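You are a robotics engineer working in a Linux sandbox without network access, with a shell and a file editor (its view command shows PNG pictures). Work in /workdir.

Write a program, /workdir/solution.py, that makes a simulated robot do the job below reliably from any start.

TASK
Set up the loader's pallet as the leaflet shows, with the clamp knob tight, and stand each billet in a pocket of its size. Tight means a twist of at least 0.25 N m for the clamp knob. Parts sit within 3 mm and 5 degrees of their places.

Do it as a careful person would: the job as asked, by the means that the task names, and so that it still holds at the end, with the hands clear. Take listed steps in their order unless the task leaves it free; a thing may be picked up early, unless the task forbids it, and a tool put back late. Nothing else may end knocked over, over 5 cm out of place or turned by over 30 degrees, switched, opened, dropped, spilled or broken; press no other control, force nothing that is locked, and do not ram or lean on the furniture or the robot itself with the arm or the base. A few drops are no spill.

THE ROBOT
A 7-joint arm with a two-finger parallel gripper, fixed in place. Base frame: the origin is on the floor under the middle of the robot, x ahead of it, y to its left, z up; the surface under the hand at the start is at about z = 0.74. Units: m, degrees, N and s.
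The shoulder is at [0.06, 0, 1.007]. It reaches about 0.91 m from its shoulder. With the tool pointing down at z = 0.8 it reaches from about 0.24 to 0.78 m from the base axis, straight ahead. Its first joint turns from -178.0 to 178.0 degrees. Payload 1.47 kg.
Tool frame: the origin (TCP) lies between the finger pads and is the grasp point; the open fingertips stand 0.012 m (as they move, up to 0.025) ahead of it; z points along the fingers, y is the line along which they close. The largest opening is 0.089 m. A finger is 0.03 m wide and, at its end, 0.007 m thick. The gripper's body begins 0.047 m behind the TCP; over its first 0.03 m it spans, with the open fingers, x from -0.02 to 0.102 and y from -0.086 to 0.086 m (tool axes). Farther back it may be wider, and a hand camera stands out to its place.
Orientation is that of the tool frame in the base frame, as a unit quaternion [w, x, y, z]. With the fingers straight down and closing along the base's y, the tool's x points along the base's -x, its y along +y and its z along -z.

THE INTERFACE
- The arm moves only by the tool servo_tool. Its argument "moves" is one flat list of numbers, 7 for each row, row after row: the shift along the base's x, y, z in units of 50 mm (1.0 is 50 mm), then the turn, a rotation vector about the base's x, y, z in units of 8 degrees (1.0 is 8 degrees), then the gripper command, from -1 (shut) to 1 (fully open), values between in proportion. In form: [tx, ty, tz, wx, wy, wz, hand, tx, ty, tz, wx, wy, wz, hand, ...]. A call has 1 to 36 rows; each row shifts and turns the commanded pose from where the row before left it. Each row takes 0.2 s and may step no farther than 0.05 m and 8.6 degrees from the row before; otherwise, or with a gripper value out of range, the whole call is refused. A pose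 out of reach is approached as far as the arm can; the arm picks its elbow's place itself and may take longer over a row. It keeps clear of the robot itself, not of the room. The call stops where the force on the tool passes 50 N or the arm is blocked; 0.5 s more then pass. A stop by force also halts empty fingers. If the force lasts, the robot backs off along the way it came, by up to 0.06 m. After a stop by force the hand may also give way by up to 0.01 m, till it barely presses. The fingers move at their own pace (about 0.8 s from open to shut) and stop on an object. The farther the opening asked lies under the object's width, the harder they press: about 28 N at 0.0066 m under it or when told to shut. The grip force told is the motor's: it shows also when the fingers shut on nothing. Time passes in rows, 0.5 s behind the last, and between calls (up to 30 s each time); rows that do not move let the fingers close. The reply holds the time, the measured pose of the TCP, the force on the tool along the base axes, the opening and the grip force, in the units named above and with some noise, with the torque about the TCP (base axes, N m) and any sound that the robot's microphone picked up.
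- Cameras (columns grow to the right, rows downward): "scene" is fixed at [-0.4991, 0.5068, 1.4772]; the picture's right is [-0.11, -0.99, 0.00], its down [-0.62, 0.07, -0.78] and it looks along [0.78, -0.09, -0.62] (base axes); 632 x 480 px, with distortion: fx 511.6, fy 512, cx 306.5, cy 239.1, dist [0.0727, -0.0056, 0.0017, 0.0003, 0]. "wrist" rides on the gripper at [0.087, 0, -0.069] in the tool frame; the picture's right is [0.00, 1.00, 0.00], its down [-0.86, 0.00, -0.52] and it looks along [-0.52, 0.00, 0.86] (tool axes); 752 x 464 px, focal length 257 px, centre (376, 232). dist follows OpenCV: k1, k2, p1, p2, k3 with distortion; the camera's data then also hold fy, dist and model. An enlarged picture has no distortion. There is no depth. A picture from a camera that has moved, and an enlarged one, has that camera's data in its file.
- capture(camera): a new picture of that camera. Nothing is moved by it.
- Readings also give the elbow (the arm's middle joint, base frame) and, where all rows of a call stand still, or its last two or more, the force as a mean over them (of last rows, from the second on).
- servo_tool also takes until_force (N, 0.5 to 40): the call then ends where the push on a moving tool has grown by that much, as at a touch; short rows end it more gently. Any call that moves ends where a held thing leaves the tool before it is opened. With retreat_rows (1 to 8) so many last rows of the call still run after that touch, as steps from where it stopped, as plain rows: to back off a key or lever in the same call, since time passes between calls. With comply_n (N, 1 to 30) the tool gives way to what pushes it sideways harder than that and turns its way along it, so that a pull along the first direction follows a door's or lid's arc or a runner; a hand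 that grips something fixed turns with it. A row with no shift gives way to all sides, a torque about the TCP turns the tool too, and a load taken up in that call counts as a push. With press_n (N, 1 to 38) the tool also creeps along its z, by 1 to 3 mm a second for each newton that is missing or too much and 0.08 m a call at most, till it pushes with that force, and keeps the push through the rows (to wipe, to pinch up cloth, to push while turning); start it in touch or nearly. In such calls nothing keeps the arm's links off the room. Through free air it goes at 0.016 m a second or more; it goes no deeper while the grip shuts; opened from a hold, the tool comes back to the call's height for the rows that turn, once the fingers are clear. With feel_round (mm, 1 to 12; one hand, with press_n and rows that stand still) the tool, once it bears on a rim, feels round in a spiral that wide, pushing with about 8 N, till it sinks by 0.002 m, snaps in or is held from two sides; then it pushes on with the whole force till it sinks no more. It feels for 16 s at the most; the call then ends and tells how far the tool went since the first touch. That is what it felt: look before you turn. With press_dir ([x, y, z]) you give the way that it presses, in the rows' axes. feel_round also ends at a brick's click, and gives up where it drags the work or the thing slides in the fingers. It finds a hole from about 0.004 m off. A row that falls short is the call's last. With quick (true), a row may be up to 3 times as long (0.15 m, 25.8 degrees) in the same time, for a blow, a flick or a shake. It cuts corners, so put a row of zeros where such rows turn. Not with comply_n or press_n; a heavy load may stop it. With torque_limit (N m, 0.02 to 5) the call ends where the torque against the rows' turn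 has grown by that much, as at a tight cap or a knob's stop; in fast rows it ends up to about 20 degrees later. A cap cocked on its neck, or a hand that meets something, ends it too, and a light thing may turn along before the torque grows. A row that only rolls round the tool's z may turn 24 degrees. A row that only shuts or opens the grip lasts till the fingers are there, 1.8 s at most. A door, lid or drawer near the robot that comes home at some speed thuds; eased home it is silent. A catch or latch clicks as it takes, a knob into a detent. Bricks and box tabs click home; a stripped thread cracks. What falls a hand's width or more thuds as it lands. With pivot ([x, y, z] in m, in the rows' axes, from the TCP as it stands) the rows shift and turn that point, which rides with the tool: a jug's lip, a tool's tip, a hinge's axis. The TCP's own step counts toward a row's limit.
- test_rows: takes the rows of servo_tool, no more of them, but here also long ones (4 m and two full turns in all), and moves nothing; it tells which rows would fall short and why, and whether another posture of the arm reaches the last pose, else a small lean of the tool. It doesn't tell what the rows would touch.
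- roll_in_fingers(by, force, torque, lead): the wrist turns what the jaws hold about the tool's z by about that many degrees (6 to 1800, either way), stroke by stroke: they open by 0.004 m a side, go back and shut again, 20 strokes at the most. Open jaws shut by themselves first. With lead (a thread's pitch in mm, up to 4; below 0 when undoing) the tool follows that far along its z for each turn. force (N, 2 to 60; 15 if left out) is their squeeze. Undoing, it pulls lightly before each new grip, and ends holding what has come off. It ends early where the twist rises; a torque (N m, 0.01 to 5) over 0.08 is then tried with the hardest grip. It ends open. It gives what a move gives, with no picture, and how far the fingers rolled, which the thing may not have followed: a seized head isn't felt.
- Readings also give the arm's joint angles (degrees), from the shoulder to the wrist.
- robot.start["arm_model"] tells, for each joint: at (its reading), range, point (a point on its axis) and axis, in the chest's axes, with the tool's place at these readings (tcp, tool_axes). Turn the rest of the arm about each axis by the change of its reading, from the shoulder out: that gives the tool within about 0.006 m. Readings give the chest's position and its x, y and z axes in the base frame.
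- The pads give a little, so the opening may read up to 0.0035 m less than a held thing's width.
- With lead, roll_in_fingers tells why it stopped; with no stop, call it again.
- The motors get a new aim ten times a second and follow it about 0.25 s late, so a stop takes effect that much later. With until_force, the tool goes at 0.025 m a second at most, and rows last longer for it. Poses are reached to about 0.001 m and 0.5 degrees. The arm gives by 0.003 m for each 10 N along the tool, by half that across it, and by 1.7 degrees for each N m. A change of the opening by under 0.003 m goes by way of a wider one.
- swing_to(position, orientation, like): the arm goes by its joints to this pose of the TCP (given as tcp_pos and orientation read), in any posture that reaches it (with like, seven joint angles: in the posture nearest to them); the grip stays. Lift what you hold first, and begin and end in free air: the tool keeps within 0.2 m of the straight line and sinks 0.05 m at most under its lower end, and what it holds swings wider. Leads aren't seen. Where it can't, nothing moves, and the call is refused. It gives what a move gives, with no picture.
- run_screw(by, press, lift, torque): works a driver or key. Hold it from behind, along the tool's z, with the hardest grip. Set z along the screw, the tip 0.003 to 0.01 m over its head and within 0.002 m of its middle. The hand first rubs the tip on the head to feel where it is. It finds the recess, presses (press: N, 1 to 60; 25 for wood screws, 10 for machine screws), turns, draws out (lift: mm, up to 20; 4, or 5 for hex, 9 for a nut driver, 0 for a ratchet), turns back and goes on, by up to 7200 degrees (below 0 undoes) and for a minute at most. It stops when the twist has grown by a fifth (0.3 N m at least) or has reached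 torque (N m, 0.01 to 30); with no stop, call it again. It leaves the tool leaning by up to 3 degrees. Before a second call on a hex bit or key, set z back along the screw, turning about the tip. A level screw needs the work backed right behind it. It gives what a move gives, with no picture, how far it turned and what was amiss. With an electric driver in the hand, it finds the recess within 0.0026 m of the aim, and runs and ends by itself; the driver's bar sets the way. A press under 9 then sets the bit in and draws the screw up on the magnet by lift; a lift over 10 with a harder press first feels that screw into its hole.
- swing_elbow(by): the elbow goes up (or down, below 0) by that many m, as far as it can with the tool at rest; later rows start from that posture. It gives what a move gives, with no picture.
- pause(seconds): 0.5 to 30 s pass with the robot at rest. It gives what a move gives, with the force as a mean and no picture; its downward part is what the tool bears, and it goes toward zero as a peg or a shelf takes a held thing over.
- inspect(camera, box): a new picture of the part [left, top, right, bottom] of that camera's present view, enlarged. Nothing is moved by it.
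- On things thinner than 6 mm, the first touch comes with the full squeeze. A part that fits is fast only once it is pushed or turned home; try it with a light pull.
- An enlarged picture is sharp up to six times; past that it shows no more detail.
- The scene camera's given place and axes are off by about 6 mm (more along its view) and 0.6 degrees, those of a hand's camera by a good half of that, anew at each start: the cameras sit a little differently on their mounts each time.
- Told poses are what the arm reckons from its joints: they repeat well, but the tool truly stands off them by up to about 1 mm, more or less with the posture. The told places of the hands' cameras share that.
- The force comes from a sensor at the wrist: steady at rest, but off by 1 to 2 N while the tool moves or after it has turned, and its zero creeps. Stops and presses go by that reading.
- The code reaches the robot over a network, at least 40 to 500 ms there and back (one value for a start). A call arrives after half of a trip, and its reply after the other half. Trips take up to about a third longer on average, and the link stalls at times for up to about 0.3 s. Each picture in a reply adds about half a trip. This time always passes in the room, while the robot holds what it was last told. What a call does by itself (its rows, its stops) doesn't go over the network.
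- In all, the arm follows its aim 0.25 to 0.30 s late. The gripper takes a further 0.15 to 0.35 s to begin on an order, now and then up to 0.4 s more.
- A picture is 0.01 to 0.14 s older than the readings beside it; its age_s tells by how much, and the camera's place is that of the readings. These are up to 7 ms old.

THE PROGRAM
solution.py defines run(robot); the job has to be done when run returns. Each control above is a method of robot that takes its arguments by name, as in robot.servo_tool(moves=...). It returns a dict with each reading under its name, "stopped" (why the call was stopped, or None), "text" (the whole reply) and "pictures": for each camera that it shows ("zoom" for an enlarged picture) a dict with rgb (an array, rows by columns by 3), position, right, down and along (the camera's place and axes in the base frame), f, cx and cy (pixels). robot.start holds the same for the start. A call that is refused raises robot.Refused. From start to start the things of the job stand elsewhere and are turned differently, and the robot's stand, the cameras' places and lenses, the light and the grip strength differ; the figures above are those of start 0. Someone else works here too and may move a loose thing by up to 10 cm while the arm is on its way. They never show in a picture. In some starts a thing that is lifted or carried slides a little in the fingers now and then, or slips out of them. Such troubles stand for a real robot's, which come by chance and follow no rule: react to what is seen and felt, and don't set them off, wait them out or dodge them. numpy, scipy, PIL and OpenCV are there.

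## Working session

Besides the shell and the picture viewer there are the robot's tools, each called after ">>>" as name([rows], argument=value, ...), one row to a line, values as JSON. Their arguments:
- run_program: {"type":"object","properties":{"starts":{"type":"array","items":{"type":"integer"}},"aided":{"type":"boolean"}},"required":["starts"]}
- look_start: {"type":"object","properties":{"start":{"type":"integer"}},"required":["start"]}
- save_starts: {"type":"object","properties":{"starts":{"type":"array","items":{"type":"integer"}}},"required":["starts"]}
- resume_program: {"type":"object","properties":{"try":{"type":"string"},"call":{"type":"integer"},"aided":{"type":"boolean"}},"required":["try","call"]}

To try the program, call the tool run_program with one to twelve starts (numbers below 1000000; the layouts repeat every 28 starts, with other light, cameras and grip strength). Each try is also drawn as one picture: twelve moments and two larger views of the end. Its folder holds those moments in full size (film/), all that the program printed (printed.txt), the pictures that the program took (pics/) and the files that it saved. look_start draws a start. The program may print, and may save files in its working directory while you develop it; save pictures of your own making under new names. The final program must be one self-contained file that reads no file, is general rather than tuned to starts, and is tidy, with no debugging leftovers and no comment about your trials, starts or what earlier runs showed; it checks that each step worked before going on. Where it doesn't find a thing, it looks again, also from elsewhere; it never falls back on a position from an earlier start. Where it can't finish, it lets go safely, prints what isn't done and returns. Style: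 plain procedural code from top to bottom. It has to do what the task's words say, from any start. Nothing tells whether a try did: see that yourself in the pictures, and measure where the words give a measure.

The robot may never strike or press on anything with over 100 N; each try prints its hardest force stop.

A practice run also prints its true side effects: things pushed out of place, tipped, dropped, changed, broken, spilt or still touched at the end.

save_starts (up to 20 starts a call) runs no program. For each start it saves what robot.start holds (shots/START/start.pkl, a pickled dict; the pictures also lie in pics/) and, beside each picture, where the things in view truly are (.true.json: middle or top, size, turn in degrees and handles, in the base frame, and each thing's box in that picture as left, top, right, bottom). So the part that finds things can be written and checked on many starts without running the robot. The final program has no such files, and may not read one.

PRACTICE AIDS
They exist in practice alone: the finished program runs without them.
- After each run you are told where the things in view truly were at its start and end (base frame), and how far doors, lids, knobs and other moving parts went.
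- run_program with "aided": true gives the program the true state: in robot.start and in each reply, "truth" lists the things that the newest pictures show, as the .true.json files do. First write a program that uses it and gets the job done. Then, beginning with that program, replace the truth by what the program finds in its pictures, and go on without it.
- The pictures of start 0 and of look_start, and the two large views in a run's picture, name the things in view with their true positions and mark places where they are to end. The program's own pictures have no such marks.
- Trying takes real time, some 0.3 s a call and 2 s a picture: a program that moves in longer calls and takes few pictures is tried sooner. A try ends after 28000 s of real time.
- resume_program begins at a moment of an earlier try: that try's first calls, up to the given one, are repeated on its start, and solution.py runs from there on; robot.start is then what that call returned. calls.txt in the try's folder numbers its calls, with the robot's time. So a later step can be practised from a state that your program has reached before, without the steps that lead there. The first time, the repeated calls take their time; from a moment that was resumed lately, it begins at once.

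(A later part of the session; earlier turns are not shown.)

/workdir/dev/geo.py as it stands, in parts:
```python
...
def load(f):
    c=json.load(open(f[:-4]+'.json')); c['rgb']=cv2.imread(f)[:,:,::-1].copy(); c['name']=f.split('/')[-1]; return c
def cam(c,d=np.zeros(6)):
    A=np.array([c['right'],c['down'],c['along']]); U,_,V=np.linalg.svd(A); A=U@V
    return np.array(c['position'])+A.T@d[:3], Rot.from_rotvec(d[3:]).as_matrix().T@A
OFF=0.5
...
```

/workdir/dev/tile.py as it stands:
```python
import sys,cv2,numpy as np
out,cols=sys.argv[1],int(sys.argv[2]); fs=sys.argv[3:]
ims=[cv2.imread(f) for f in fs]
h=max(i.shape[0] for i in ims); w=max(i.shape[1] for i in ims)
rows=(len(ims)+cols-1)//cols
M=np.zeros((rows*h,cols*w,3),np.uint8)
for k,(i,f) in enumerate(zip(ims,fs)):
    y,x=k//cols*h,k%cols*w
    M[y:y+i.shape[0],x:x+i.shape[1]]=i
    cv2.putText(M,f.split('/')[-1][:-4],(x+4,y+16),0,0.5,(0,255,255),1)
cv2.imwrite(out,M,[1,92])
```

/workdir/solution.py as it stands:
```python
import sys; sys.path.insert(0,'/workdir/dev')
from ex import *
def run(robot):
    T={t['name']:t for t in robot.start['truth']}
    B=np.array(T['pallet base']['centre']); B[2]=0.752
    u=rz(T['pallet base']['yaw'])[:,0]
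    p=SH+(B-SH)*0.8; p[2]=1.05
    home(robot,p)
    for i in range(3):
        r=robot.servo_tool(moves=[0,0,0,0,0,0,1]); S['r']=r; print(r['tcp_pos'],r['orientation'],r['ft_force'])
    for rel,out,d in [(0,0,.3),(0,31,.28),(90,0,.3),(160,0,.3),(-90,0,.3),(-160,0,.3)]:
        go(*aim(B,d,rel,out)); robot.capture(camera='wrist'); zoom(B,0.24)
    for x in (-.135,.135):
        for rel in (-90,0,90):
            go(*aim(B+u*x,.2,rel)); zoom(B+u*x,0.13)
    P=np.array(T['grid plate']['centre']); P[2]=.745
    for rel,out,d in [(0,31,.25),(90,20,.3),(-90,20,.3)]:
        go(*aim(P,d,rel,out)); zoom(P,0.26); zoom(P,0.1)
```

View /workdir/view/a.jpg

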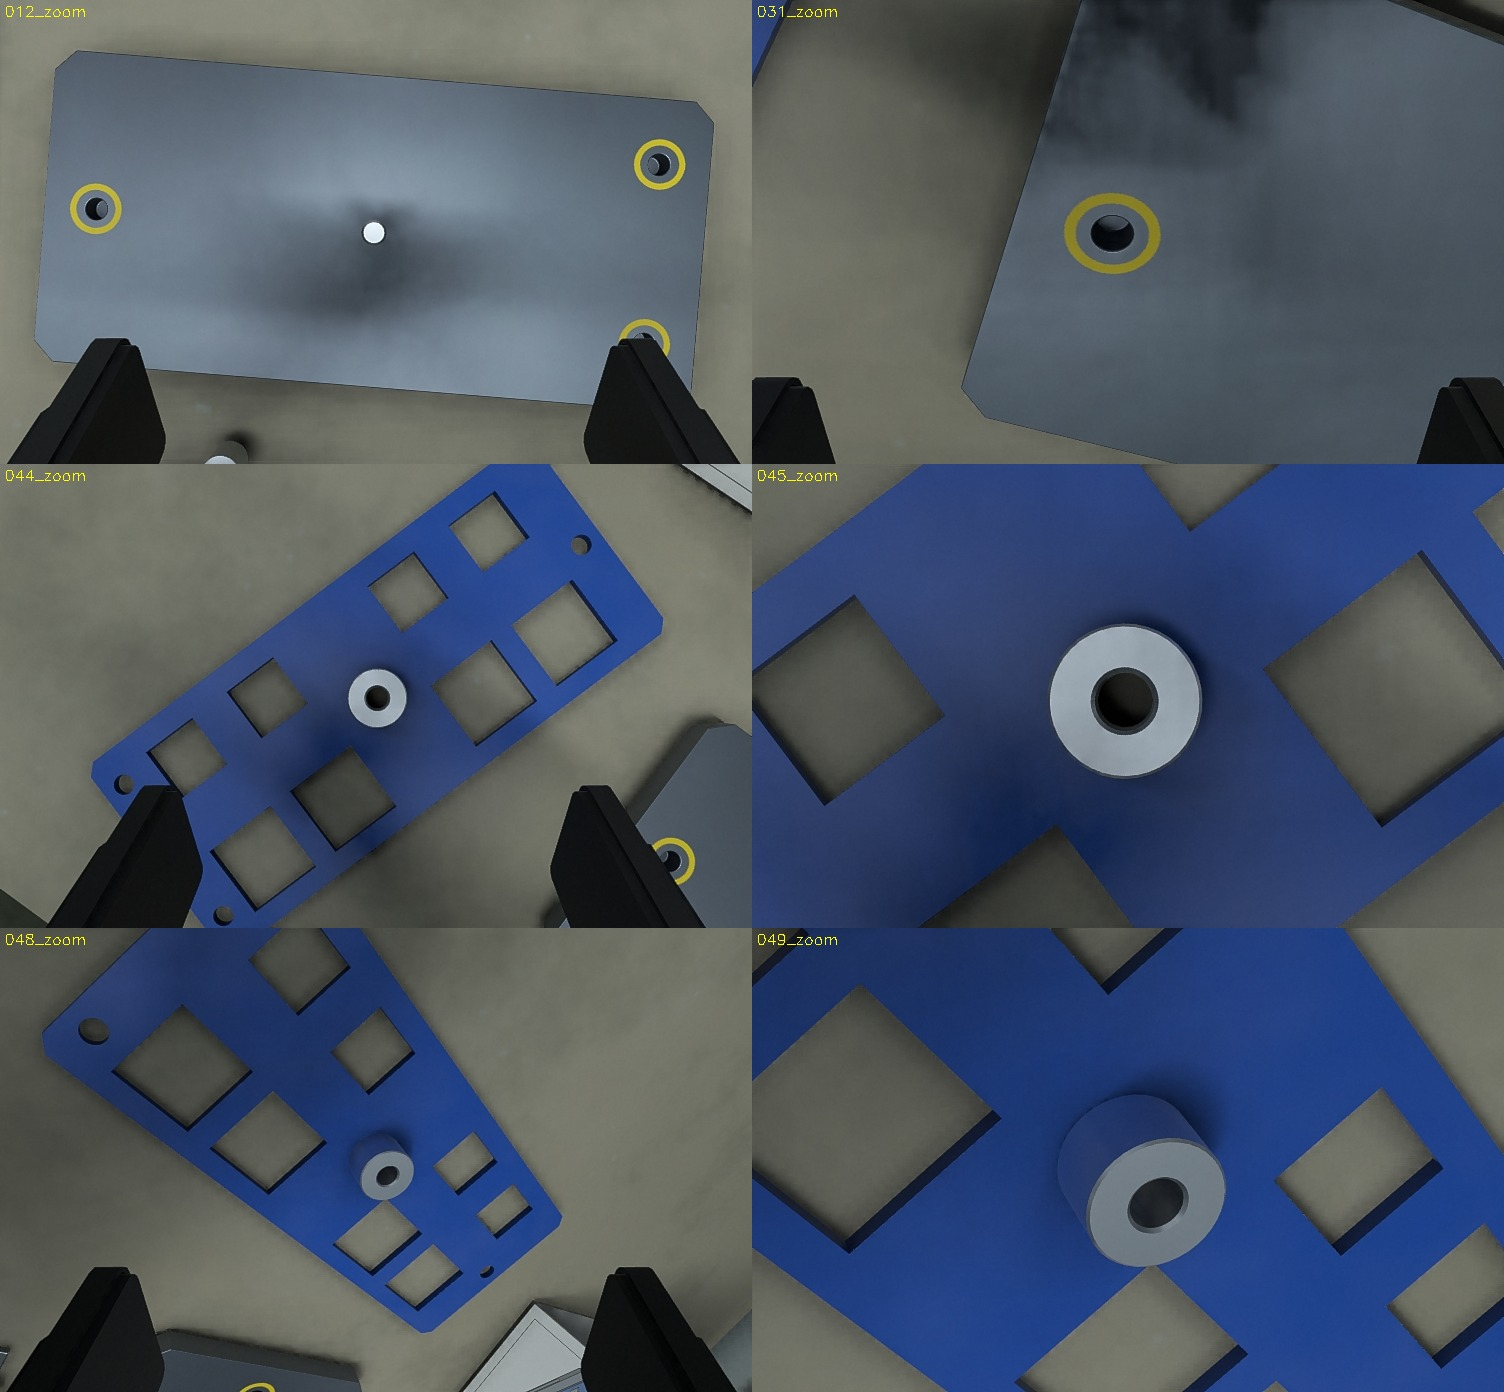

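```bash
cd /workdir; python3 dev/geo2.py
```

```text
044_zoom 0.745
  (-101.3 -36.3 | 30.8 30.5 0.4)  (-46.5 -35.9 | 30.9 30.9 0.5)  (49.5 -35.1 | 31.3 31.2 0.5)  (140.7 -43.4 | 10.1 9.9 18.4)  (1.1 0.6 | 31.6 31.4 0.0)  (-137.8 -0.8 | 9.6 9.6 0.0)  (-101.9 32.4 | 40.7 41.0 0.6)  (-47.1 33.0 | 41.0 41.1 0.6)  (48.9 34.0 | 41.6 42.0 0.3)  (103.8 34.4 | 41.4 41.2 0.5)  (139.9 46.8 | 10.0 10.2 0.0)
044_zoom 0.746
  (-100.9 -36.1 | 30.8 30.4 0.6)  (-46.4 -35.6 | 30.8 30.8 0.0)  (49.2 -35.0 | 31.2 31.1 0.5)  (140.1 -43.2 | 10.1 9.9 21.8)  (1.2 0.6 | 31.6 31.2 0.0)  (-137.2 -0.8 | 9.4 9.7 -5.7)  (-101.5 32.3 | 40.5 40.8 0.7)  (-46.9 32.9 | 40.7 41.0 0.6)  (48.6 33.7 | 41.5 41.7 0.3)  (103.3 34.3 | 41.2 40.9 0.4)  (139.3 46.6 | 10.0 10.2 0.0)
048_zoom 0.745
  (-100.9 -36.4 | 30.3 30.6 0.5)  (-46.1 -36.0 | 30.5 30.6 0.5)  (49.5 -35.2 | 31.3 31.0 0.5)  (-32.7 20.0 | 68.4 66.7 0.5)  (-137.6 -0.8 | 9.2 8.4 0.0)  (-101.4 32.3 | 40.0 40.7 0.6)  (49.0 33.8 | 41.2 41.2 0.6)  (103.8 34.3 | 41.5 41.5 0.6)  (139.7 46.8 | 10.4 10.6 0.0)
048_zoom 0.746
  (-99.9 -36.4 | 30.4 30.2 0.0)  (-45.1 -35.9 | 30.3 30.4 0.5)  (50.1 -35.2 | 31.1 31.0 0.4)  (-31.9 19.8 | 68.3 66.3 0.3)  (-136.2 -0.8 | 9.2 8.4 0.0)  (-100.3 32.0 | 39.9 40.6 0.6)  (49.5 33.6 | 41.0 41.0 0.7)  (104.1 34.1 | 41.4 41.3 0.5)  (139.8 46.5 | 10.2 10.4 0.0)
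052_zoom 0.745
  (-101.1 -36.3 | 31.0 30.6 0.0)  (-46.3 -36.0 | 31.2 31.0 0.6)  (49.7 -35.0 | 31.4 30.8 0.0)  (104.8 -34.6 | 31.2 30.4 0.0)  (141.0 -43.6 | 9.9 9.0 14.9)  (8.1 -14.1 | 31.5 31.6 -24.4)  (-46.9 32.9 | 41.4 41.3 0.4)  (49.1 33.8 | 41.4 41.1 0.4)  (104.2 34.4 | 41.2 41.0 0.3)  (140.3 46.4 | 10.0 9.8 0.0)
052_zoom 0.746
  (-101.0 -35.4 | 30.6 30.5 0.4)  (-46.4 -35.1 | 31.0 30.8 0.5)  (49.2 -34.2 | 31.1 30.7 0.4)  (104.0 -33.8 | 30.4 30.8 0.0)  (140.1 -42.7 | 10.0 8.9 20.6)  (7.7 -13.4 | 31.3 31.5 13.0)  (-47.0 33.4 | 41.2 41.1 0.3)  (48.6 34.4 | 41.1 41.0 0.5)  (103.4 34.9 | 41.1 40.8 0.4)  (139.5 46.9 | 10.0 9.7 14.0)
[ 55  54  53  53  53  52  51  46  43  35  30  24  20  58 105 155 156 157 159 159 159 159 159 158 160 160 160 160 162 162  86  52  48  34  33  35  34  34  33  33  31  30  29  26  21  17   9   4   2
   1   0   1   1  21  24  73 110 156 155 156 155 155 154 155 155 154 154 154 154 154 152 152  64  48  48  47  48  46  46  47  46]
[104 102 101 101 100  98  98  98  95  97  73  46 170 245 237 238 238 238 237 236 237 237 236 236 236 236 237 249 144  46  72  84  83  84  83  83  82  83  85  86  88]
[120 104  89  87  88  89  88  88  88  87  87  88  89  90  91  92  93  94  94  96 101  77  48  23  19  20  20  19  17  16  15  13  13  12  12  11  10  10   9   9   8   8   8   9  10  10   9   8   9
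  10   9   9   8   8   7   8   8   8   7   8   7   6   7   6   5   6   6   6   5   7   7   7   7   8   8   9   9  10  28  60  98  96  95  94  95  94  94  94  95  94  94  93  93  94  94  94  93  97
 104 114 124]
```

View /workdir/view/a.jpg

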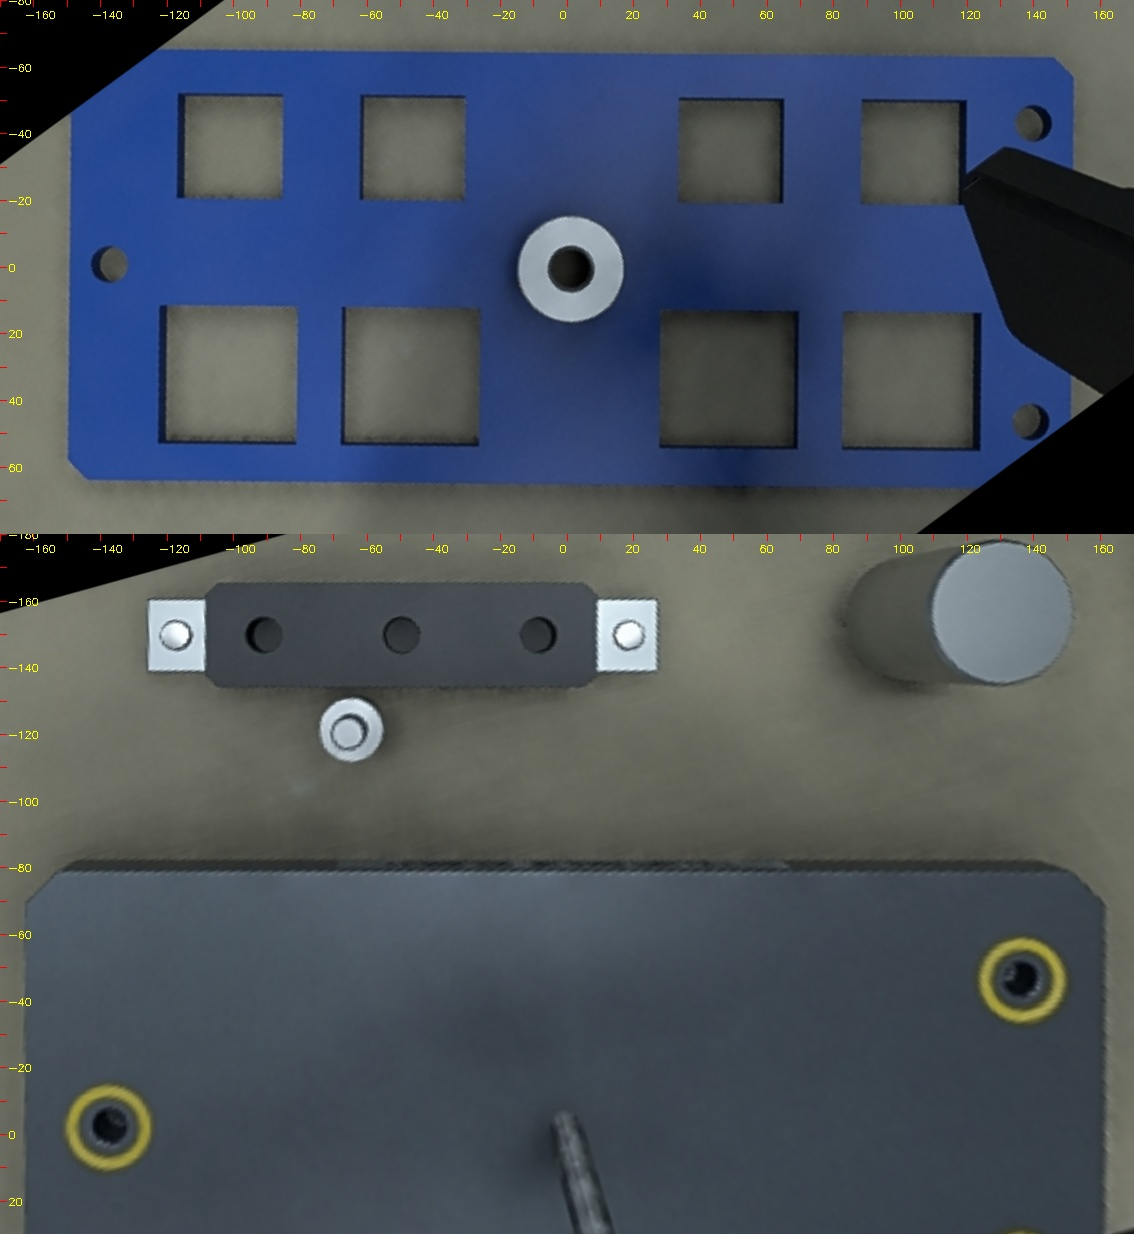

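```bash
cd /workdir
cat > dev/build.sh <<'E'
cd /workdir; cat dev/s[0-9]_*.py > dev/sol.py; cp dev/sol.py solution.py
E
cat > dev/s0_head.py <<'E'
"""Set up the loader's pallet: posts, grid plate, clamp knob, steel billets, brass billets.

Things are found by fitting their known outlines to the edges in the pictures. The wrist
camera is first calibrated on the three yellow rings of the pallet base. Lengths are in
metres and angles in degrees; a pose is a pair (position, rotation matrix).
"""
import itertools

import cv2
import numpy as np
from scipy.optimize import least_squares
from scipy.spatial.transform import Rotation

MM = 0.001
UP = np.array([0.0, 0.0, 1.0])

# ---------------------------------------------------------------- the robot

SHOULDER = np.array([0.06, 0.0, 1.007])
NOMINAL_TABLE = 0.74
MAX_OPENING = 0.089
FINGERS_DOWN = np.diag([1.0, -1.0, -1.0])
CAMERA_AT = np.array([0.087, 0.0, -0.070])
CAMERA_AXES = np.array([[0.0, 1.0, 0.0], [-0.8556, 0.0, -0.5176], [-0.5176, 0.0, 0.8556]])

# ---------------------------------------------------------------- the kit

# Round parts about their middle, in mm: solids (radius, from, to), rims (radius, height)
# and the stretch of the axis along which the fingers can hold them.
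ROUND = {
    "steel": {"solids": [(20, -21, 21), (18.5, -22.5, 22.5)], "grip": (-21, 21),
              "rims": [(18.5, 22.5), (20, 21), (20, -21), (18.5, -22.5)]},
    "brass": {"solids": [(15, -21, 21), (13.5, -22.5, 22.5)], "grip": (-21, 21),
              "rims": [(13.5, 22.5), (15, 21), (15, -21), (13.5, -22.5)]},
    "post": {"solids": [(9, -10, 10), (5, -17, 17), (4, -18, 18)], "grip": (-9.5, 9.5),
             "rims": [(4, 18), (5, 17), (9, 10), (9, -10), (5, -17), (4, -18)]},
    "knob": {"solids": [(19.3, -11, 11)], "grip": (-10, 10),
             "rims": [(19.3, 11), (19.3, -11), (6, 11), (6, -11)]},
}
COUNT = {"post": 3, "knob": 1, "steel": 4, "brass": 4}

# The base about the middle of its top; the plate about the middle of its underside.
BASE_SIZE = np.array([330, 156, 16]) * MM
BUSHES = np.array([[-139, 0, 0], [139, 45, 0], [139, -45, 0]]) * MM
RING_RADII = (9.55 * MM, 12.65 * MM)
STUD_TOP = 59 * MM
PLATE_SIZE = np.array([302, 130, 5]) * MM
PLATE_SEAT = 20 * MM
HUB_RADIUS = 14.5 * MM
HUB_TOP = 25 * MM
POCKET_SIDE = {"steel": 41.5 * MM, "brass": 31.5 * MM}
POCKETS = {kind: np.array([[x, y, 0] for x in (-48, 48, -103, 103)]) * MM
           for kind, y in (("steel", 33), ("brass", -35.5))}
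HOLDER_SIZE = np.array([118, 31, 20]) * MM
LEAFLET_SIZE = np.array([420, 134, 265]) * MM

# Everything learnt during one run: the last reading, the camera's mount, the things' places.
S = {}


# ---------------------------------------------------------------- geometry

def turn(vector):
    """Rotation matrices for rotation vectors in degrees."""
    return Rotation.from_rotvec(vector, degrees=True).as_matrix()


def turn_z(angle):
    return turn(np.multiply.outer(angle, UP))


def turn_of(matrix):
    return Rotation.from_matrix(matrix).as_rotvec(degrees=True)


def heading(vector):
    return np.degrees(np.arctan2(vector[..., 1], vector[..., 0]))


def wrap(angle):
    return (angle + 180) % 360 - 180


def unit(vector):
    return vector / np.maximum(np.linalg.norm(vector, axis=-1, keepdims=True), 1e-9)


def flat_distance(a, b):
    return np.linalg.norm((a - b)[..., :2], axis=-1)


def angle_between(a, b):
    return np.degrees(np.arccos(np.clip(np.sum(a * b, axis=-1), -1, 1)))


def shortest_turn(a, b):
    """The smallest rotation vector that takes direction a to direction b."""
    return unit(np.cross(a, b)) * angle_between(a, b)


def to_world(pose, points):
    return pose[0] + np.asarray(points) @ pose[1].T


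def to_local(pose, points):
    return (np.asarray(points) - pose[0]) @ pose[1]


def compose(a, b):
    return to_world(a, b[0]), a[1] @ b[1]


def inverse(pose):
    return -pose[0] @ pose[1], pose[1].T


def shifted(pose, shift):
    return pose[0] + shift, pose[1]


def box_corners(low, high):
    return np.array(list(itertools.product(*zip(low, high))), float)


def radius_of(kind):
    return HUB_RADIUS if kind == "plate" else ROUND[kind]["solids"][0][0] * MM


def half_length(kind):
    return ROUND[kind]["solids"][-1][2] * MM


def tip_length(opening):
    """How far the fingertips stand ahead of the TCP; they swing forward as they close."""
    return np.sqrt(0.055 ** 2 - ((opening - 0.018) / 2) ** 2) - 0.030


def hand_pieces(opening):
    """The hand as convex pieces, each given by eight corners in the tool frame."""
    tip, pad = tip_length(opening), opening / 2
    # Distance behind the tip, thickness beyond the pad and half width of a finger.
    levels = np.array([(0, 7, 15), (37, 13, 15), (62, 36, 16), (80, 38, 16)]) * MM
    pieces = [np.array([(x * half, side * (pad + y * thick), tip - back)
                        for x in (-1, 1) for y in (0, 1) for back, thick, half in levels[k:k + 2]])
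              for side in (-1, 1) for k in range(3)]
    pieces.append(box_corners((-0.021, -0.055, -0.077), (0.021, 0.055, -0.047)))
    pieces.append(box_corners((-0.040, -0.060, -0.160), (0.040, 0.060, -0.077)))
    pieces.append(box_corners((0.030, -0.025, -0.115), (0.108, 0.025, -0.055)))
    pieces.append(box_corners((-0.050, -0.050, -0.300), (0.050, 0.050, -0.160)))
    return pieces


E
cat > dev/s1_pictures.py <<'E'
# ---------------------------------------------------------------- pictures

def make_view(picture, opening=None):
    """A picture without distortion and its camera. A wrist view also knows the opening."""
    rgb = np.ascontiguousarray(picture["rgb"], np.uint8)
    f, cx, cy = picture["f"], picture["cx"] - 0.5, picture["cy"] - 0.5
    if picture.get("dist") is not None:
        lens = np.array([[f, 0, cx], [0, picture.get("fy", f), cy], [0, 0, 1]])
        plain = np.array([[f, 0, cx], [0, f, cy], [0, 0, 1]])
        rgb = cv2.undistort(rgb, lens, np.array(picture["dist"], float), None, plain)
    left, _, right = np.linalg.svd(np.array([picture[k] for k in ("right", "down", "along")]).T)
    view = {"log": np.log(rgb.astype(np.float32) + 14), "f": f, "centre": np.array([cx, cy]),
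            "told": (np.array(picture["position"], float), left @ right),
            "opening": opening, "fields": {}}
    mount_view(view)
    return view


def mount_view(view):
    """Correct a wrist view for the camera's mount and mark the pixels the hand leaves free."""
    view["camera"] = view["told"]
    view["free"] = np.ones(view["log"].shape[:2], np.float32)
    if view["opening"] is not None:
        view["camera"] = compose(view["told"], S["mount"])
        tool = compose(view["told"], inverse((CAMERA_AT, CAMERA_AXES.T)))
        for piece in hand_pieces(view["opening"])[:7]:
            paint(view["free"], view, to_world(tool, piece), 0)


def project(view, points):
    """Pixels of points in space; points behind the camera land far outside the picture."""
    local = to_local(view["camera"], points)
    depth = local[..., 2:]
    return np.where(depth > 0.005, view["centre"] + view["f"] * local[..., :2] / np.maximum(depth, 0.005), -1e4)


def paint(image, view, points, value):
    """Fill the outline that a convex body has in the view."""
    ahead = to_local(view["camera"], points)[:, 2] > 0.005
    if ahead.sum() >= 3:
        pixels = np.clip(project(view, points[ahead]), -2e4, 2e4).astype(np.int32)
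        cv2.fillConvexPoly(image, cv2.convexHull(pixels), value)


def sample(image, pixels):
    """The image's values at the pixels, zero outside."""
    flat = pixels.reshape(-1, 2).astype(np.float32)
    block = np.resize(flat, (len(flat) // 1024 + 1, 1024, 2))
    values = cv2.remap(image, block, None, cv2.INTER_LINEAR)
    return values.reshape(-1, *image.shape[2:])[:len(flat)].reshape(pixels.shape[:-1] + image.shape[2:])


def plane_grid(middle, half, step):
    """A level square grid of points; rows run along y."""
    line = np.arange(-round(half / step), round(half / step) + 1) * step
    x, y = np.meshgrid(line, line)
    return middle + np.dstack([x, y, 0 * x])


def thin_edges(view):
    """One-pixel edges, with the doubled angle of their normal as a two-channel image."""
    log = view["log"]
    bright = log.mean(axis=2)
    channels = np.dstack([bright, 0.9 * (log[..., 0] - log[..., 2]), log[..., 1] - bright])
    channels = cv2.GaussianBlur(channels, (0, 0), 0.7 if view["f"] < 400 else 1.1)
    gx = cv2.Sobel(channels, cv2.CV_32F, 1, 0, scale=0.125)
    gy = cv2.Sobel(channels, cv2.CV_32F, 0, 1, scale=0.125)
    cos2, sin2 = (gx * gx - gy * gy).sum(axis=2), 2 * (gx * gy).sum(axis=2)
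    strength, angle = np.hypot(cos2, sin2) ** 0.5, np.arctan2(sin2, cos2) / 2
    floor = max(3.0 * np.percentile(strength, 40), 0.004)
    dx, dy = (np.clip(strength / floor * 100 * part(angle), -3e4, 3e4).astype(np.int16)
              for part in (np.cos, np.sin))
    edges = cv2.Canny(dx, dy, 100, 170, L2gradient=True) > 0
    weight = edges * np.minimum(strength / floor / 2.2, 1)
    return np.dstack([weight * np.cos(2 * angle), weight * np.sin(2 * angle)]).astype(np.float32)


def edge_field(view, blur):
    """The thin edges spread over about that many pixels; a clean edge keeps a peak of one."""
    level = int(np.clip(round(2 * np.log2(blur)), 0, 10))
    if level not in view["fields"]:
        if "edges" not in view:
            view["edges"] = thin_edges(view)
        sigma = 2 ** (level / 2)
        field = cv2.GaussianBlur(view["edges"], (0, 0), sigma) * np.float32(2.5 * sigma)
        view["fields"][level] = field / np.maximum(np.linalg.norm(field, axis=2, keepdims=True), 1)
    return view["fields"][level]


# ---------------------------------------------------------------- outlines and fitting

def circle(radius, middle=(0, 0), count=16):
    angles = np.arange(count) * 2 * np.pi / count
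    return np.array(middle[:2]) + radius * np.column_stack([np.cos(angles), np.sin(angles)])


def rectangle(size, middle=(0, 0), bevel=0.0):
    x, y = size[0] / 2, size[1] / 2
    corners = [(x, y - bevel), (x - bevel, y), (bevel - x, y), (-x, y - bevel)]
    return np.array(middle[:2]) + np.vstack([corners, np.negative(corners)])


def prism_edges(prisms):
    """Points, tangents, lengths and wall normals along the edges of (polygon, bottom, top).

    Material lies to the left of a polygon. Top edges have no wall normal: they always show.
    """
    rows = []
    for polygon, bottom, top in prisms:
        for a, b in zip(polygon, np.roll(polygon, -1, axis=0)):
            length = np.linalg.norm(b - a)
            count = int(np.ceil(length / (9 * MM)))
            for k in range(count):
                point, along = a + (b - a) * (k + 0.5) / count, (b - a) / length
                rows.append([*point, top, *along, 0, length / count, 0, 0, 0])
                if bottom is not None:
                    rows.append([*point, bottom, *along, 0, length / count, along[1], -along[0], 0])
    rows = np.array(rows)
    return rows[:, :3], rows[:, 3:6], rows[:, 6], rows[:, 7:]


FLAT = {
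    "plate": prism_edges(
        [(rectangle(PLATE_SIZE, bevel=6 * MM), 0, PLATE_SIZE[2]), (circle(HUB_RADIUS), None, HUB_TOP)]
        + [(rectangle([POCKET_SIDE[kind]] * 2, at)[::-1], 0, PLATE_SIZE[2])
           for kind in POCKETS for at in POCKETS[kind]]
        + [(circle(5.3 * MM, at, 8)[::-1], None, PLATE_SIZE[2]) for at in BUSHES]),
    "holder": prism_edges(
        [(rectangle(HOLDER_SIZE, bevel=4 * MM), 0, HOLDER_SIZE[2])]
        + [(circle(5.4 * MM, (x * MM, 0), 10), None, HOLDER_SIZE[2]) for x in (-41, 0, 41)]),
    "ring": prism_edges([(circle(radius, count=32), None, 0) for radius in RING_RADII]),
}


def round_outline(kind, eyes):
    """Rims and side lines of a round part, and which of them show, for eyes in its frame."""
    model, eyes = ROUND[kind], eyes[:, None] / MM
    away, toward = np.linalg.norm(eyes[..., :2], axis=-1), np.arctan2(eyes[..., 1], eyes[..., 0])
    angles, rows = [], []
    for radius, height in model["rims"]:
        count = int(8 + radius)
        angles.append(toward + (np.arange(count) + 0.5) * 2 * np.pi / count)
        rows += [(radius, height, 2 * np.pi * radius / count, 0)] * count
    for radius, low, high in model["solids"][:max(1, len(model["solids"]) - 1)]:
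        count = int((high - low) / 4)
        for side in (-1, 1):
            angles.append(toward + side * np.arccos(np.minimum(radius / (away + 1e-6), 1)) + np.zeros(count))
            rows += [(radius, low + (k + 0.5) * (high - low) / count, (high - low) / count, 1)
                     for k in range(count)]
    cos, sin = np.cos(np.hstack(angles)), np.sin(np.hstack(angles))
    radii, heights, lengths, side_line = np.array(rows).T
    points = np.dstack([radii * cos, radii * sin, heights + 0 * cos])
    tangents = np.dstack([-sin * (1 - side_line), cos * (1 - side_line), side_line + 0 * cos])
    shown = (side_line == 0) | (away > radii)
    ray = eyes - points
    nearest = -(points[..., :2] * ray[..., :2]).sum(-1) / ((ray[..., :2] ** 2).sum(-1) + 1e-9)
    rise = np.where(np.abs(ray[..., 2]) < 1e-6, 1e-6, ray[..., 2])
    for radius, low, high in model["solids"]:
        enter, leave = (low + 0.1 - heights) / rise, (high - 0.1 - heights) / rise
        first, last = np.maximum(np.minimum(enter, leave), 0), np.maximum(enter, leave)
        inside = points[..., :2] + np.clip(nearest, first, last)[..., None] * ray[..., :2]
        shown &= (last <= first) | ((inside ** 2).sum(-1) > (radius - 0.2) ** 2)
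    return points * MM, tangents, shown * lengths


def outline_match(view, kind, positions, rotations, tolerance, held=False):
    """For each pose: how well the outline lies on edges, and what share of it is in sight."""
    eye, axes = view["camera"]
    eyes = np.einsum("ni,nij->nj", eye - positions, rotations)
    if kind in ROUND:
        points, tangents, weights = round_outline(kind, eyes)
    else:
        points, tangents, lengths, walls = FLAT[kind]
        weights = lengths * (eyes @ walls.T >= (points * walls).sum(-1))
    to_camera = rotations.transpose(0, 2, 1) @ axes
    points = points @ to_camera + ((positions - eye) @ axes)[:, None]
    tangents = tangents @ to_camera
    plane = points[..., :2] / np.maximum(points[..., 2:], 0.005)
    du, dv = np.moveaxis(tangents[..., :2] - plane * tangents[..., 2:], -1, 0)
    squared = du * du + dv * dv + 1e-9
    pixels = view["centre"] + view["f"] * plane
    field = sample(edge_field(view, tolerance * view["f"] / max(np.median(points[:, 0, 2]), 0.05)), pixels)
    match = (field[..., 0] * (dv * dv - du * du) - field[..., 1] * 2 * du * dv) / squared
    weights = weights * np.sqrt(squared) * (points[..., 2] > 0.005)
    seen = weights * sample(np.ones_like(view["free"]) if held else view["free"], pixels)
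    return (np.maximum(match, 0) * seen).sum(1) / (seen.sum(1) + 1e-9), seen.sum(1) / (weights.sum(1) + 1e-9)


def joint_match(views, kind, positions, rotations, tolerance, held=False):
    """The match over several views, each counting by how much of the outline it shows."""
    match, share = np.stack([outline_match(view, kind, positions, rotations, tolerance, held)
                             for view in views], axis=1)
    return (match * share).sum(0) / np.maximum(share.sum(0), 0.5)


def fit(views, kind, pose, spread, frame=np.eye(3), held=False, finest=0.25 * MM):
    """The pose near a guess whose outline fits the views best, and its match.

    spread holds the doubt in three shifts (mm) and three turns along the axes of frame.
    """
    random = np.random.default_rng(0)
    spread = np.array(spread, float) * [MM, MM, MM, 1, 1, 1]
    mean, mixer = np.zeros(6), np.diag(spread)
    coarsest = max(spread[:3].max() / 2.5, finest)
    for step, tolerance in enumerate(np.geomspace(coarsest, finest, 7).tolist() + [finest] * 4):
        tries = mean + random.standard_normal((60 * np.count_nonzero(spread) * (1 if step else 3), 6)) @ mixer
        tries[0] = mean
        positions = pose[0] + tries[:, :3] @ frame.T
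        rotations = turn(tries[:, 3:] @ frame.T) @ pose[1]
        match = joint_match(views, kind, positions, rotations, tolerance, held)
        best = np.argsort(-match)[:8 * np.count_nonzero(spread)]
        mean = tries[best[:len(best) // 2]].mean(axis=0)
        _, sizes, directions = np.linalg.svd(tries[best] - mean, full_matrices=False)
        mixer = 1.35 * sizes[:, None] * directions / np.sqrt(len(best))
    return (positions[best[0]], rotations[best[0]]), float(match[best[0]])


E
sed -i 's/_, sizes, directions = np.linalg.svd(tries\[best\] - mean, full_matrices=False)/_, sizes, directions = np.linalg.svd(tries[best] - mean, full_matrices=False)/' dev/s1_pictures.py
cat > dev/s2_find.py <<'E'
# ---------------------------------------------------------------- finding the large things

def ring_response(view, grid):
    """How much each point of a level grid looks like the middle of a yellow ring."""
    step = grid[0, 1, 0] - grid[0, 0, 0]
    log = sample(view["log"], project(view, grid))
    yellow = np.minimum(log[..., 0], log[..., 1]) - log[..., 2]
    radius = np.linalg.norm(plane_grid(np.zeros(3), 19 * MM, step), axis=-1)
    zones = [(radius > RING_RADII[0]) & (radius < RING_RADII[1]), radius < 7.5 * MM,
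             (radius > 15 * MM) & (radius < 19 * MM)]
    ring, inner, outer = (cv2.filter2D(yellow, -1, (zone / zone.sum()).astype(np.float32)) for zone in zones)
    return ring - np.maximum(inner, outer)


def find_base(view):
    """The base's pose from the triangle of its three yellow rings, or None."""
    grid = plane_grid(np.array([0.2, 0, NOMINAL_TABLE + BASE_SIZE[2]]), 0.9, 1.5 * MM)
    response = ring_response(view, grid)
    peaks = (response == cv2.dilate(response, np.ones((15, 15)))) & (response > 0.04)
    order = np.argsort(-response[peaks])[:40]
    points, strengths = grid[peaks][order], response[peaks][order]
    best, best_score = None, 0
    for i, j in itertools.permutations(range(len(points)), 2):
        if abs(flat_distance(points[i], points[j]) - flat_distance(BUSHES[1], BUSHES[2])) > 7 * MM:
            continue
        for k in range(len(points)):
            trio = points[[k, i, j]]
            rotation = turn_z(heading(trio[1:].mean(axis=0) - trio[0]))
            pose = trio.mean(axis=0) - rotation @ BUSHES.mean(axis=0), rotation
            error = flat_distance(to_world(pose, BUSHES), trio).max()
            score = strengths[[k, i, j]].min() * (1 - error / (10 * MM))
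            if score > best_score:
                best, best_score = pose, score
    return best


def find_ring(view, guess, doubt):
    """The middle of the yellow ring near a guess, or None where it does not show whole."""
    grid = plane_grid(guess, doubt + 19 * MM, 0.5 * MM)
    response = ring_response(view, grid) * (flat_distance(grid, guess) < doubt)
    middle = grid.reshape(-1, 3)[response.argmax()]
    rim = middle + np.column_stack([circle(16 * MM), np.zeros(16)])
    if response.max() < 0.12 or sample(view["free"], project(view, rim)).min() < 0.5:
        return None
    pose, match = fit([view], "ring", (middle, np.eye(3)), (0.6, 0.6, 0, 0, 0, 0))
    return pose[0] if match > 0.4 else None


def find_plate(views, height):
    """The rough pose of the blue plate lying at about that height, or None."""
    step = 4 * MM
    grid = plane_grid(np.array([0.3, 0.1, height + PLATE_SIZE[2]]), 0.95, step)
    blue, seen = np.zeros((2, *grid.shape[:2]), np.float32)
    for view in views:
        pixels = project(view, grid)
        log, free = sample(view["log"], pixels), sample(view["free"], pixels)
        blue += free * np.clip((log[..., 2] - log[..., 0] - 0.35) / 0.35, 0, 1)
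        seen += free
    blue /= np.maximum(seen, 1)
    best, best_score = None, 0.25
    for yaw in range(0, 360, 4):
        local = plane_grid(np.zeros(3), 0.19, step) @ turn_z(yaw)
        beyond = (np.abs(local[..., :2]) - PLATE_SIZE[:2] / 2).max(axis=-1)
        solid = beyond < 0
        for kind in POCKETS:
            for pocket in POCKETS[kind]:
                solid &= np.abs(local - pocket).max(axis=-1) > POCKET_SIDE[kind] / 2
        empty = ~solid & (beyond < 15 * MM)
        score = cv2.filter2D(blue, -1, (solid / solid.sum() - empty / empty.sum()).astype(np.float32))
        if score.max() > best_score:
            best_score = score.max()
            best = grid.reshape(-1, 3)[score.argmax()] - PLATE_SIZE[2] * UP, turn_z(yaw)
    return best


def leaflet_points(across, up):
    """Points of the leaning sheet about the middle of its lower edge; both run from 0 to 1."""
    return np.stack([across - 0.5, up, up], axis=-1) * LEAFLET_SIZE


def find_leaflet(views):
    """The pose of the white sheet behind the base: light inside its border, darker outside."""
    run = np.linspace(0.04, 0.96, 10)
    borders = []
    for inset in (4 * MM, -8 * MM):
        a, b = np.full(10, inset / 0.42), np.full(10, inset / 0.297)
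        borders.append(leaflet_points(np.r_[run, run, a, 1 - a], np.r_[b, 1 - b, run, run]))
    best = np.array([0, 0.2, 0])
    for step, counts in (((12 * MM, 8 * MM, 3), (20, 16, 9)), ((3 * MM, 2 * MM, 0.75), (5, 5, 5))):
        tries = best + np.array(list(itertools.product(*(range(-n, n + 1) for n in counts)))) * step
        positions = to_world(S["base"], np.column_stack([tries[:, :2], np.full(len(tries), -BASE_SIZE[2])]))
        rotations = turn_z(tries[:, 2]) @ S["base"][1]
        score = 0
        for view in views:
            white = view["log"].min(axis=2)
            inner, outer = (project(view, positions[:, None] + border @ rotations.transpose(0, 2, 1))
                            for border in borders)
            seen = sample(view["free"], inner) * sample(view["free"], outer)
            score += (np.clip(sample(white, inner) - sample(white, outer), -0.1, 0.35) * seen).sum(axis=1)
        best = tries[score.argmax()]
    return positions[score.argmax()], rotations[score.argmax()]


E
sh dev/build.sh; cat > dev/t1.py <<'E'
import sol,pickle,json,time,numpy as np
from sol import *
np.set_printoptions(precision=0,suppress=True,linewidth=200)
S['mount']=(np.zeros(3),np.eye(3)); UV=[];rad=[]
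for s in range(28):
    d=pickle.load(open(f'shots/{s}/start.pkl','rb'))
    TT=[t for c in ['scene','wrist'] for t in json.load(open(f'shots/{s}/pics/000_{c}.true.json'))['things']]; T={t['name']:t for t in TT}
    t0=time.time(); v=make_view(d['pictures']['scene']); b=find_base(v)
    if b is None: print(s,'NO BASE'); continue
    S['base']=b; p=find_plate([v],.74); l=find_leaflet([v])
    o=f"{s} base {b[0][:2]*1000} {heading(b[1][:,0]):.0f}"
    if 'pallet base' in T: o+=f" e{(b[0]-T['pallet base']['centre'])[:2]*1000}"
    o+=f" plate {(p[0]-T['grid plate']['centre'])[:2]*1000} {wrap(heading(p[1][:,0])-T['grid plate']['yaw']):.0f}" if p else ' NOPLATE'
    o+=f" leaf {to_local(b,l[0])[:2]*1000} {wrap(heading(l[1][:,0])-heading(b[1][:,0])):.0f}"
    if 'leaflet' in T: o+=f" e{to_local(l,T['leaflet']['centre'])[:2]*1000} {heading(l[1][:,0])-T['leaflet']['yaw']:.0f}"
    print(o,round(time.time()-t0,1))
    for t in TT:
        if t['name'] not in('leaflet','pallet base'): UV.append((t['name'],*to_local(b,t['centre'])[:2],flat_distance(np.array(t['centre']),SHOULDER)))
for n in {u[0] for u in UV}:
    A=np.array([u[1:] for u in UV if u[0]==n])*1000; print(n,A.min(0),A.max(0))
E
python3 dev/t1.py
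```

```text
0 base [714. 413.] 79 e[ 329. -114.] plate [-10.   2.] 0 leaf [105. 318.] 14 1.9
1 NO BASE
2 base [-15. 820.] -38 plate [-7.  4.] 1 leaf [123. 152.] -10 1.8
3 base [-58. 804.] -34 e[-408.  313.] plate [-7.  0.] -2 leaf [ 90. 128.] 3 1.8
4 base [490. 349.] -45 e[-1. -1.] plate [-4. -1.] 0 leaf [-78. 204.] -1 1.8
5 base [347. 486.] -45 e[-3. -5.] plate [-3.  0.] -1 leaf [-144.  206.] -18 1.8
6 base [548. 105.] -89 e[3. 5.] plate [2. 2.] 0 leaf [123. 196.] 2 e[ 7. 81.] 1 1.8
7 NO BASE
8 base [364. 499.] -45 plate [14.  2.] -1 leaf [ 48. 214.] -6 1.8
9 NO BASE
10 base [403. 424.] -45 e[-18.   3.] plate [-16.   3.] 0 leaf [ 27. 228.] 12 1.8
11 base [365. 387.] -45 e[-20.   2.] plate [-14.   0.] 2 leaf [ 48. 178.] 7 e[ 21. 106.] 1 1.8
12 base [371. 531.] -45 e[-14.   4.] plate [-12.  -3.] -1 leaf [-54. 206.] -13 1.8
13 base [344. 568.] -45 e[-6.  6.] plate [-8.  5.] -1 leaf [ 96. 184.] 0 1.9
14 base [629. 464.] 61 e[138. -27.] plate [ 12. -31.] -1 leaf [-72. 182.] -12 1.8
15 base [323. 539.] -44 plate [-6. 10.] 3 leaf [ -9. 224.] 8 1.8
16 base [366. 443.] -45 plate [-19. -19.] -2 leaf [ -9. 182.] 5 1.8
17 base [594. 404.] 87 plate [10. -3.] -2 leaf [144. 168.] -18 1.8
18 base [464. 385.] -44 e[8. 0.] plate [ 7. -4.] -0 leaf [-51. 200.] -10 1.8
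19 base [700. 368.] 87 plate [ 24. -17.] 1 leaf [228. 188.] 5 1.8
20 base [353. 478.] -45 e[  3. -13.] plate [  5. -13.] 1 leaf [ 60. 216.] 2 1.8
21 base [387. 374.] -45 e[  2. -11.] plate [  7. -28.] -1 leaf [ 21. 216.] -2 1.8
22 base [458. 456.] -45 plate [-2. -4.] -2 leaf [ 12. 158.] -1 1.9
23 NO BASE
24 base [383. 380.] -45 e[-2. -5.] plate [-4. -3.] 0 leaf [-51. 196.] 3 e[-5. 95.] 0 1.8
25 base [412. 350.] -45 e[-9.  0.] plate [-2. -3.] -1 leaf [ 24. 166.] 2 e[ 5. 98.] 1 1.8
26 base [456. 442.] -45 plate [  4. -25.] 1 leaf [-48. 158.] -1 1.8
27 base [345. 429.] -45 e[-5.  8.] NOPLATE leaf [-42. 190.] 2 e[14. 83.] 0 1.9
brass billet [-689. -292.  303.] [844. 377. 835.]
support post [-335. -262.  282.] [775. 561. 778.]
grid plate [-395.  -62.  546.] [280. 607. 812.]
steel billet [-715. -285.  288.] [995. 270. 841.]
clamp knob [-485. -206.  303.] [953. 425. 713.]
```

```bash
cd /workdir; python3 - <<'E'
s=open('dev/s2_find.py').read()
a=s.index('def find_base'); b=s.index('def find_ring')
s=s[:a]+'''def find_base(view):
    """The base's pose from its three yellow rings on a cool grey slab, or None."""
    grid = plane_grid(np.array([0.2, 0, NOMINAL_TABLE + BASE_SIZE[2]]), 0.9, 1.5 * MM)
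    response = ring_response(view, grid)
    peaks = (response == cv2.dilate(response, np.ones((15, 15)))) & (response > 0.02)
    order = np.argsort(-response[peaks])[:400]
    points, strengths = grid[peaks][order], response[peaks][order]
    cool = view["log"][..., 2] - view["log"][..., 0]
    inner, outer = (np.column_stack([prism_edges([(rectangle(BASE_SIZE + margin, bevel=0.02), None, 0)])[0]])
                    for margin in (-16 * MM, 40 * MM))
    apart = flat_distance(points[:, None], points)
    best, best_score = None, 0.002
    for i, j in np.argwhere(np.abs(apart - flat_distance(BUSHES[1], BUSHES[2])) < 7 * MM):
        for k in np.flatnonzero(np.abs(apart[[i, j]] - flat_distance(BUSHES[0], BUSHES[1])).max(axis=0) < 15 * MM):
            trio = points[[k, i, j]]
            rotation = turn_z(heading(trio[1:].mean(axis=0) - trio[0]))
            pose = trio.mean(axis=0) - rotation @ BUSHES.mean(axis=0), rotation
            if flat_distance(to_world(pose, BUSHES), trio).max() < 9 * MM:
                slab, around = (sample(cool, project(view, to_world(pose, line))) for line in (inner, outer))
                score = strengths[[k, i, j]].min() * (np.percentile(slab, 30) - np.percentile(around, 60))
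                if score > best_score:
                    best, best_score = pose, score
    return best


'''+s[b:]
s=s.replace("np.column_stack([prism_edges([(rectangle(BASE_SIZE + margin, bevel=0.02), None, 0)])[0]])","prism_edges([(rectangle(BASE_SIZE + margin, bevel=0.02), None, 0)])[0]")
open('dev/s2_find.py','w').write(s)
E
sh dev/build.sh; python3 dev/t1.py | cut -c1-110
```

```text
0 base [380. 531.] -45 e[-5.  4.] plate [-10.   2.] 0 leaf [ 48. 190.] 2 1.9
1 base [321. 470.] -42 e[ 6. 14.] plate [5. 2.] 2 leaf [-78. 154.] 10 e[-7. 81.] 0 1.9
2 NO BASE
3 base [344. 493.] -45 e[-6.  2.] plate [-7.  0.] -2 leaf [-78. 208.] -14 1.9
4 base [490. 349.] -45 e[-1. -1.] plate [-4. -1.] 0 leaf [-78. 204.] -1 1.9
5 base [347. 486.] -45 e[-3. -5.] plate [-3.  0.] -1 leaf [-144.  206.] -18 1.9
6 base [548. 105.] -89 e[3. 5.] plate [2. 2.] 0 leaf [123. 196.] 2 e[ 7. 81.] 1 1.8
7 base [539. 146.] -86 plate [-5.  3.] 2 leaf [-123.  198.] -1 1.8
8 base [364. 499.] -45 plate [14.  2.] -1 leaf [ 48. 214.] -6 1.9
9 base [416. 493.] -45 plate [-3.  2.] 0 leaf [  3. 200.] 0 1.8
10 base [403. 424.] -45 e[-18.   3.] plate [-16.   3.] 0 leaf [ 27. 228.] 12 1.8
11 base [365. 387.] -45 e[-20.   2.] plate [-14.   0.] 2 leaf [ 48. 178.] 7 e[ 21. 106.] 1 1.9
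12 base [371. 531.] -45 e[-14.   4.] plate [-12.  -3.] -1 leaf [-54. 206.] -13 1.7
13 base [344. 568.] -45 e[-6.  6.] plate [-8.  5.] -1 leaf [ 96. 184.] 0 1.8
14 base [497. 474.] -45 e[  6. -17.] plate [ 12. -31.] -1 leaf [ 99. 150.] 8 1.7
15 base [323. 539.] -44 plate [-6. 10.] 3 leaf [ -9. 224.] 8 1.7
16 base [366. 443.] -45 plate [-19. -19.] -2 leaf [ -9. 182.] 5 1.7
17 base [599. 144.] -91 plate [10. -3.] -2 leaf [-42. 220.] 1 1.7
18 base [464. 385.] -44 e[8. 0.] plate [ 7. -4.] -0 leaf [-51. 200.] -10 1.8
19 base [417. 433.] -45 plate [ 24. -17.] 1 leaf [-51. 190.] -3 1.8
20 base [353. 478.] -45 e[  3. -13.] plate [  5. -13.] 1 leaf [ 60. 216.] 2 1.8
21 base [387. 374.] -45 e[  2. -11.] plate [  7. -28.] -1 leaf [ 21. 216.] -2 1.8
22 base [458. 456.] -45 plate [-2. -4.] -2 leaf [ 12. 158.] -1 1.8
23 base [712. 162.] -91 plate [19. 15.] 0 leaf [-78. 216.] 3 1.8
24 base [383. 380.] -45 e[-2. -5.] plate [-4. -3.] 0 leaf [-51. 196.] 3 e[-5. 95.] 0 1.7
25 base [412. 350.] -45 e[-9.  0.] plate [-2. -3.] -1 leaf [ 24. 166.] 2 e[ 5. 98.] 1 1.7
26 base [456. 442.] -45 plate [  4. -25.] 1 leaf [-48. 158.] -1 1.7
27 base [345. 429.] -45 e[-5.  8.] NOPLATE leaf [-42. 190.] 2 e[14. 83.] 0 1.8
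steel billet [ -18. -210.  288.] [476. 270. 841.]
grid plate [-401.  -62.  546.] [-266.  101.  849.]
clamp knob [-216. -206.  301.] [452. 117. 713.]
support post [-255. -226.  282.] [343. 150. 778.]
brass billet [  13. -252.  273.] [470. 250. 839.]
```

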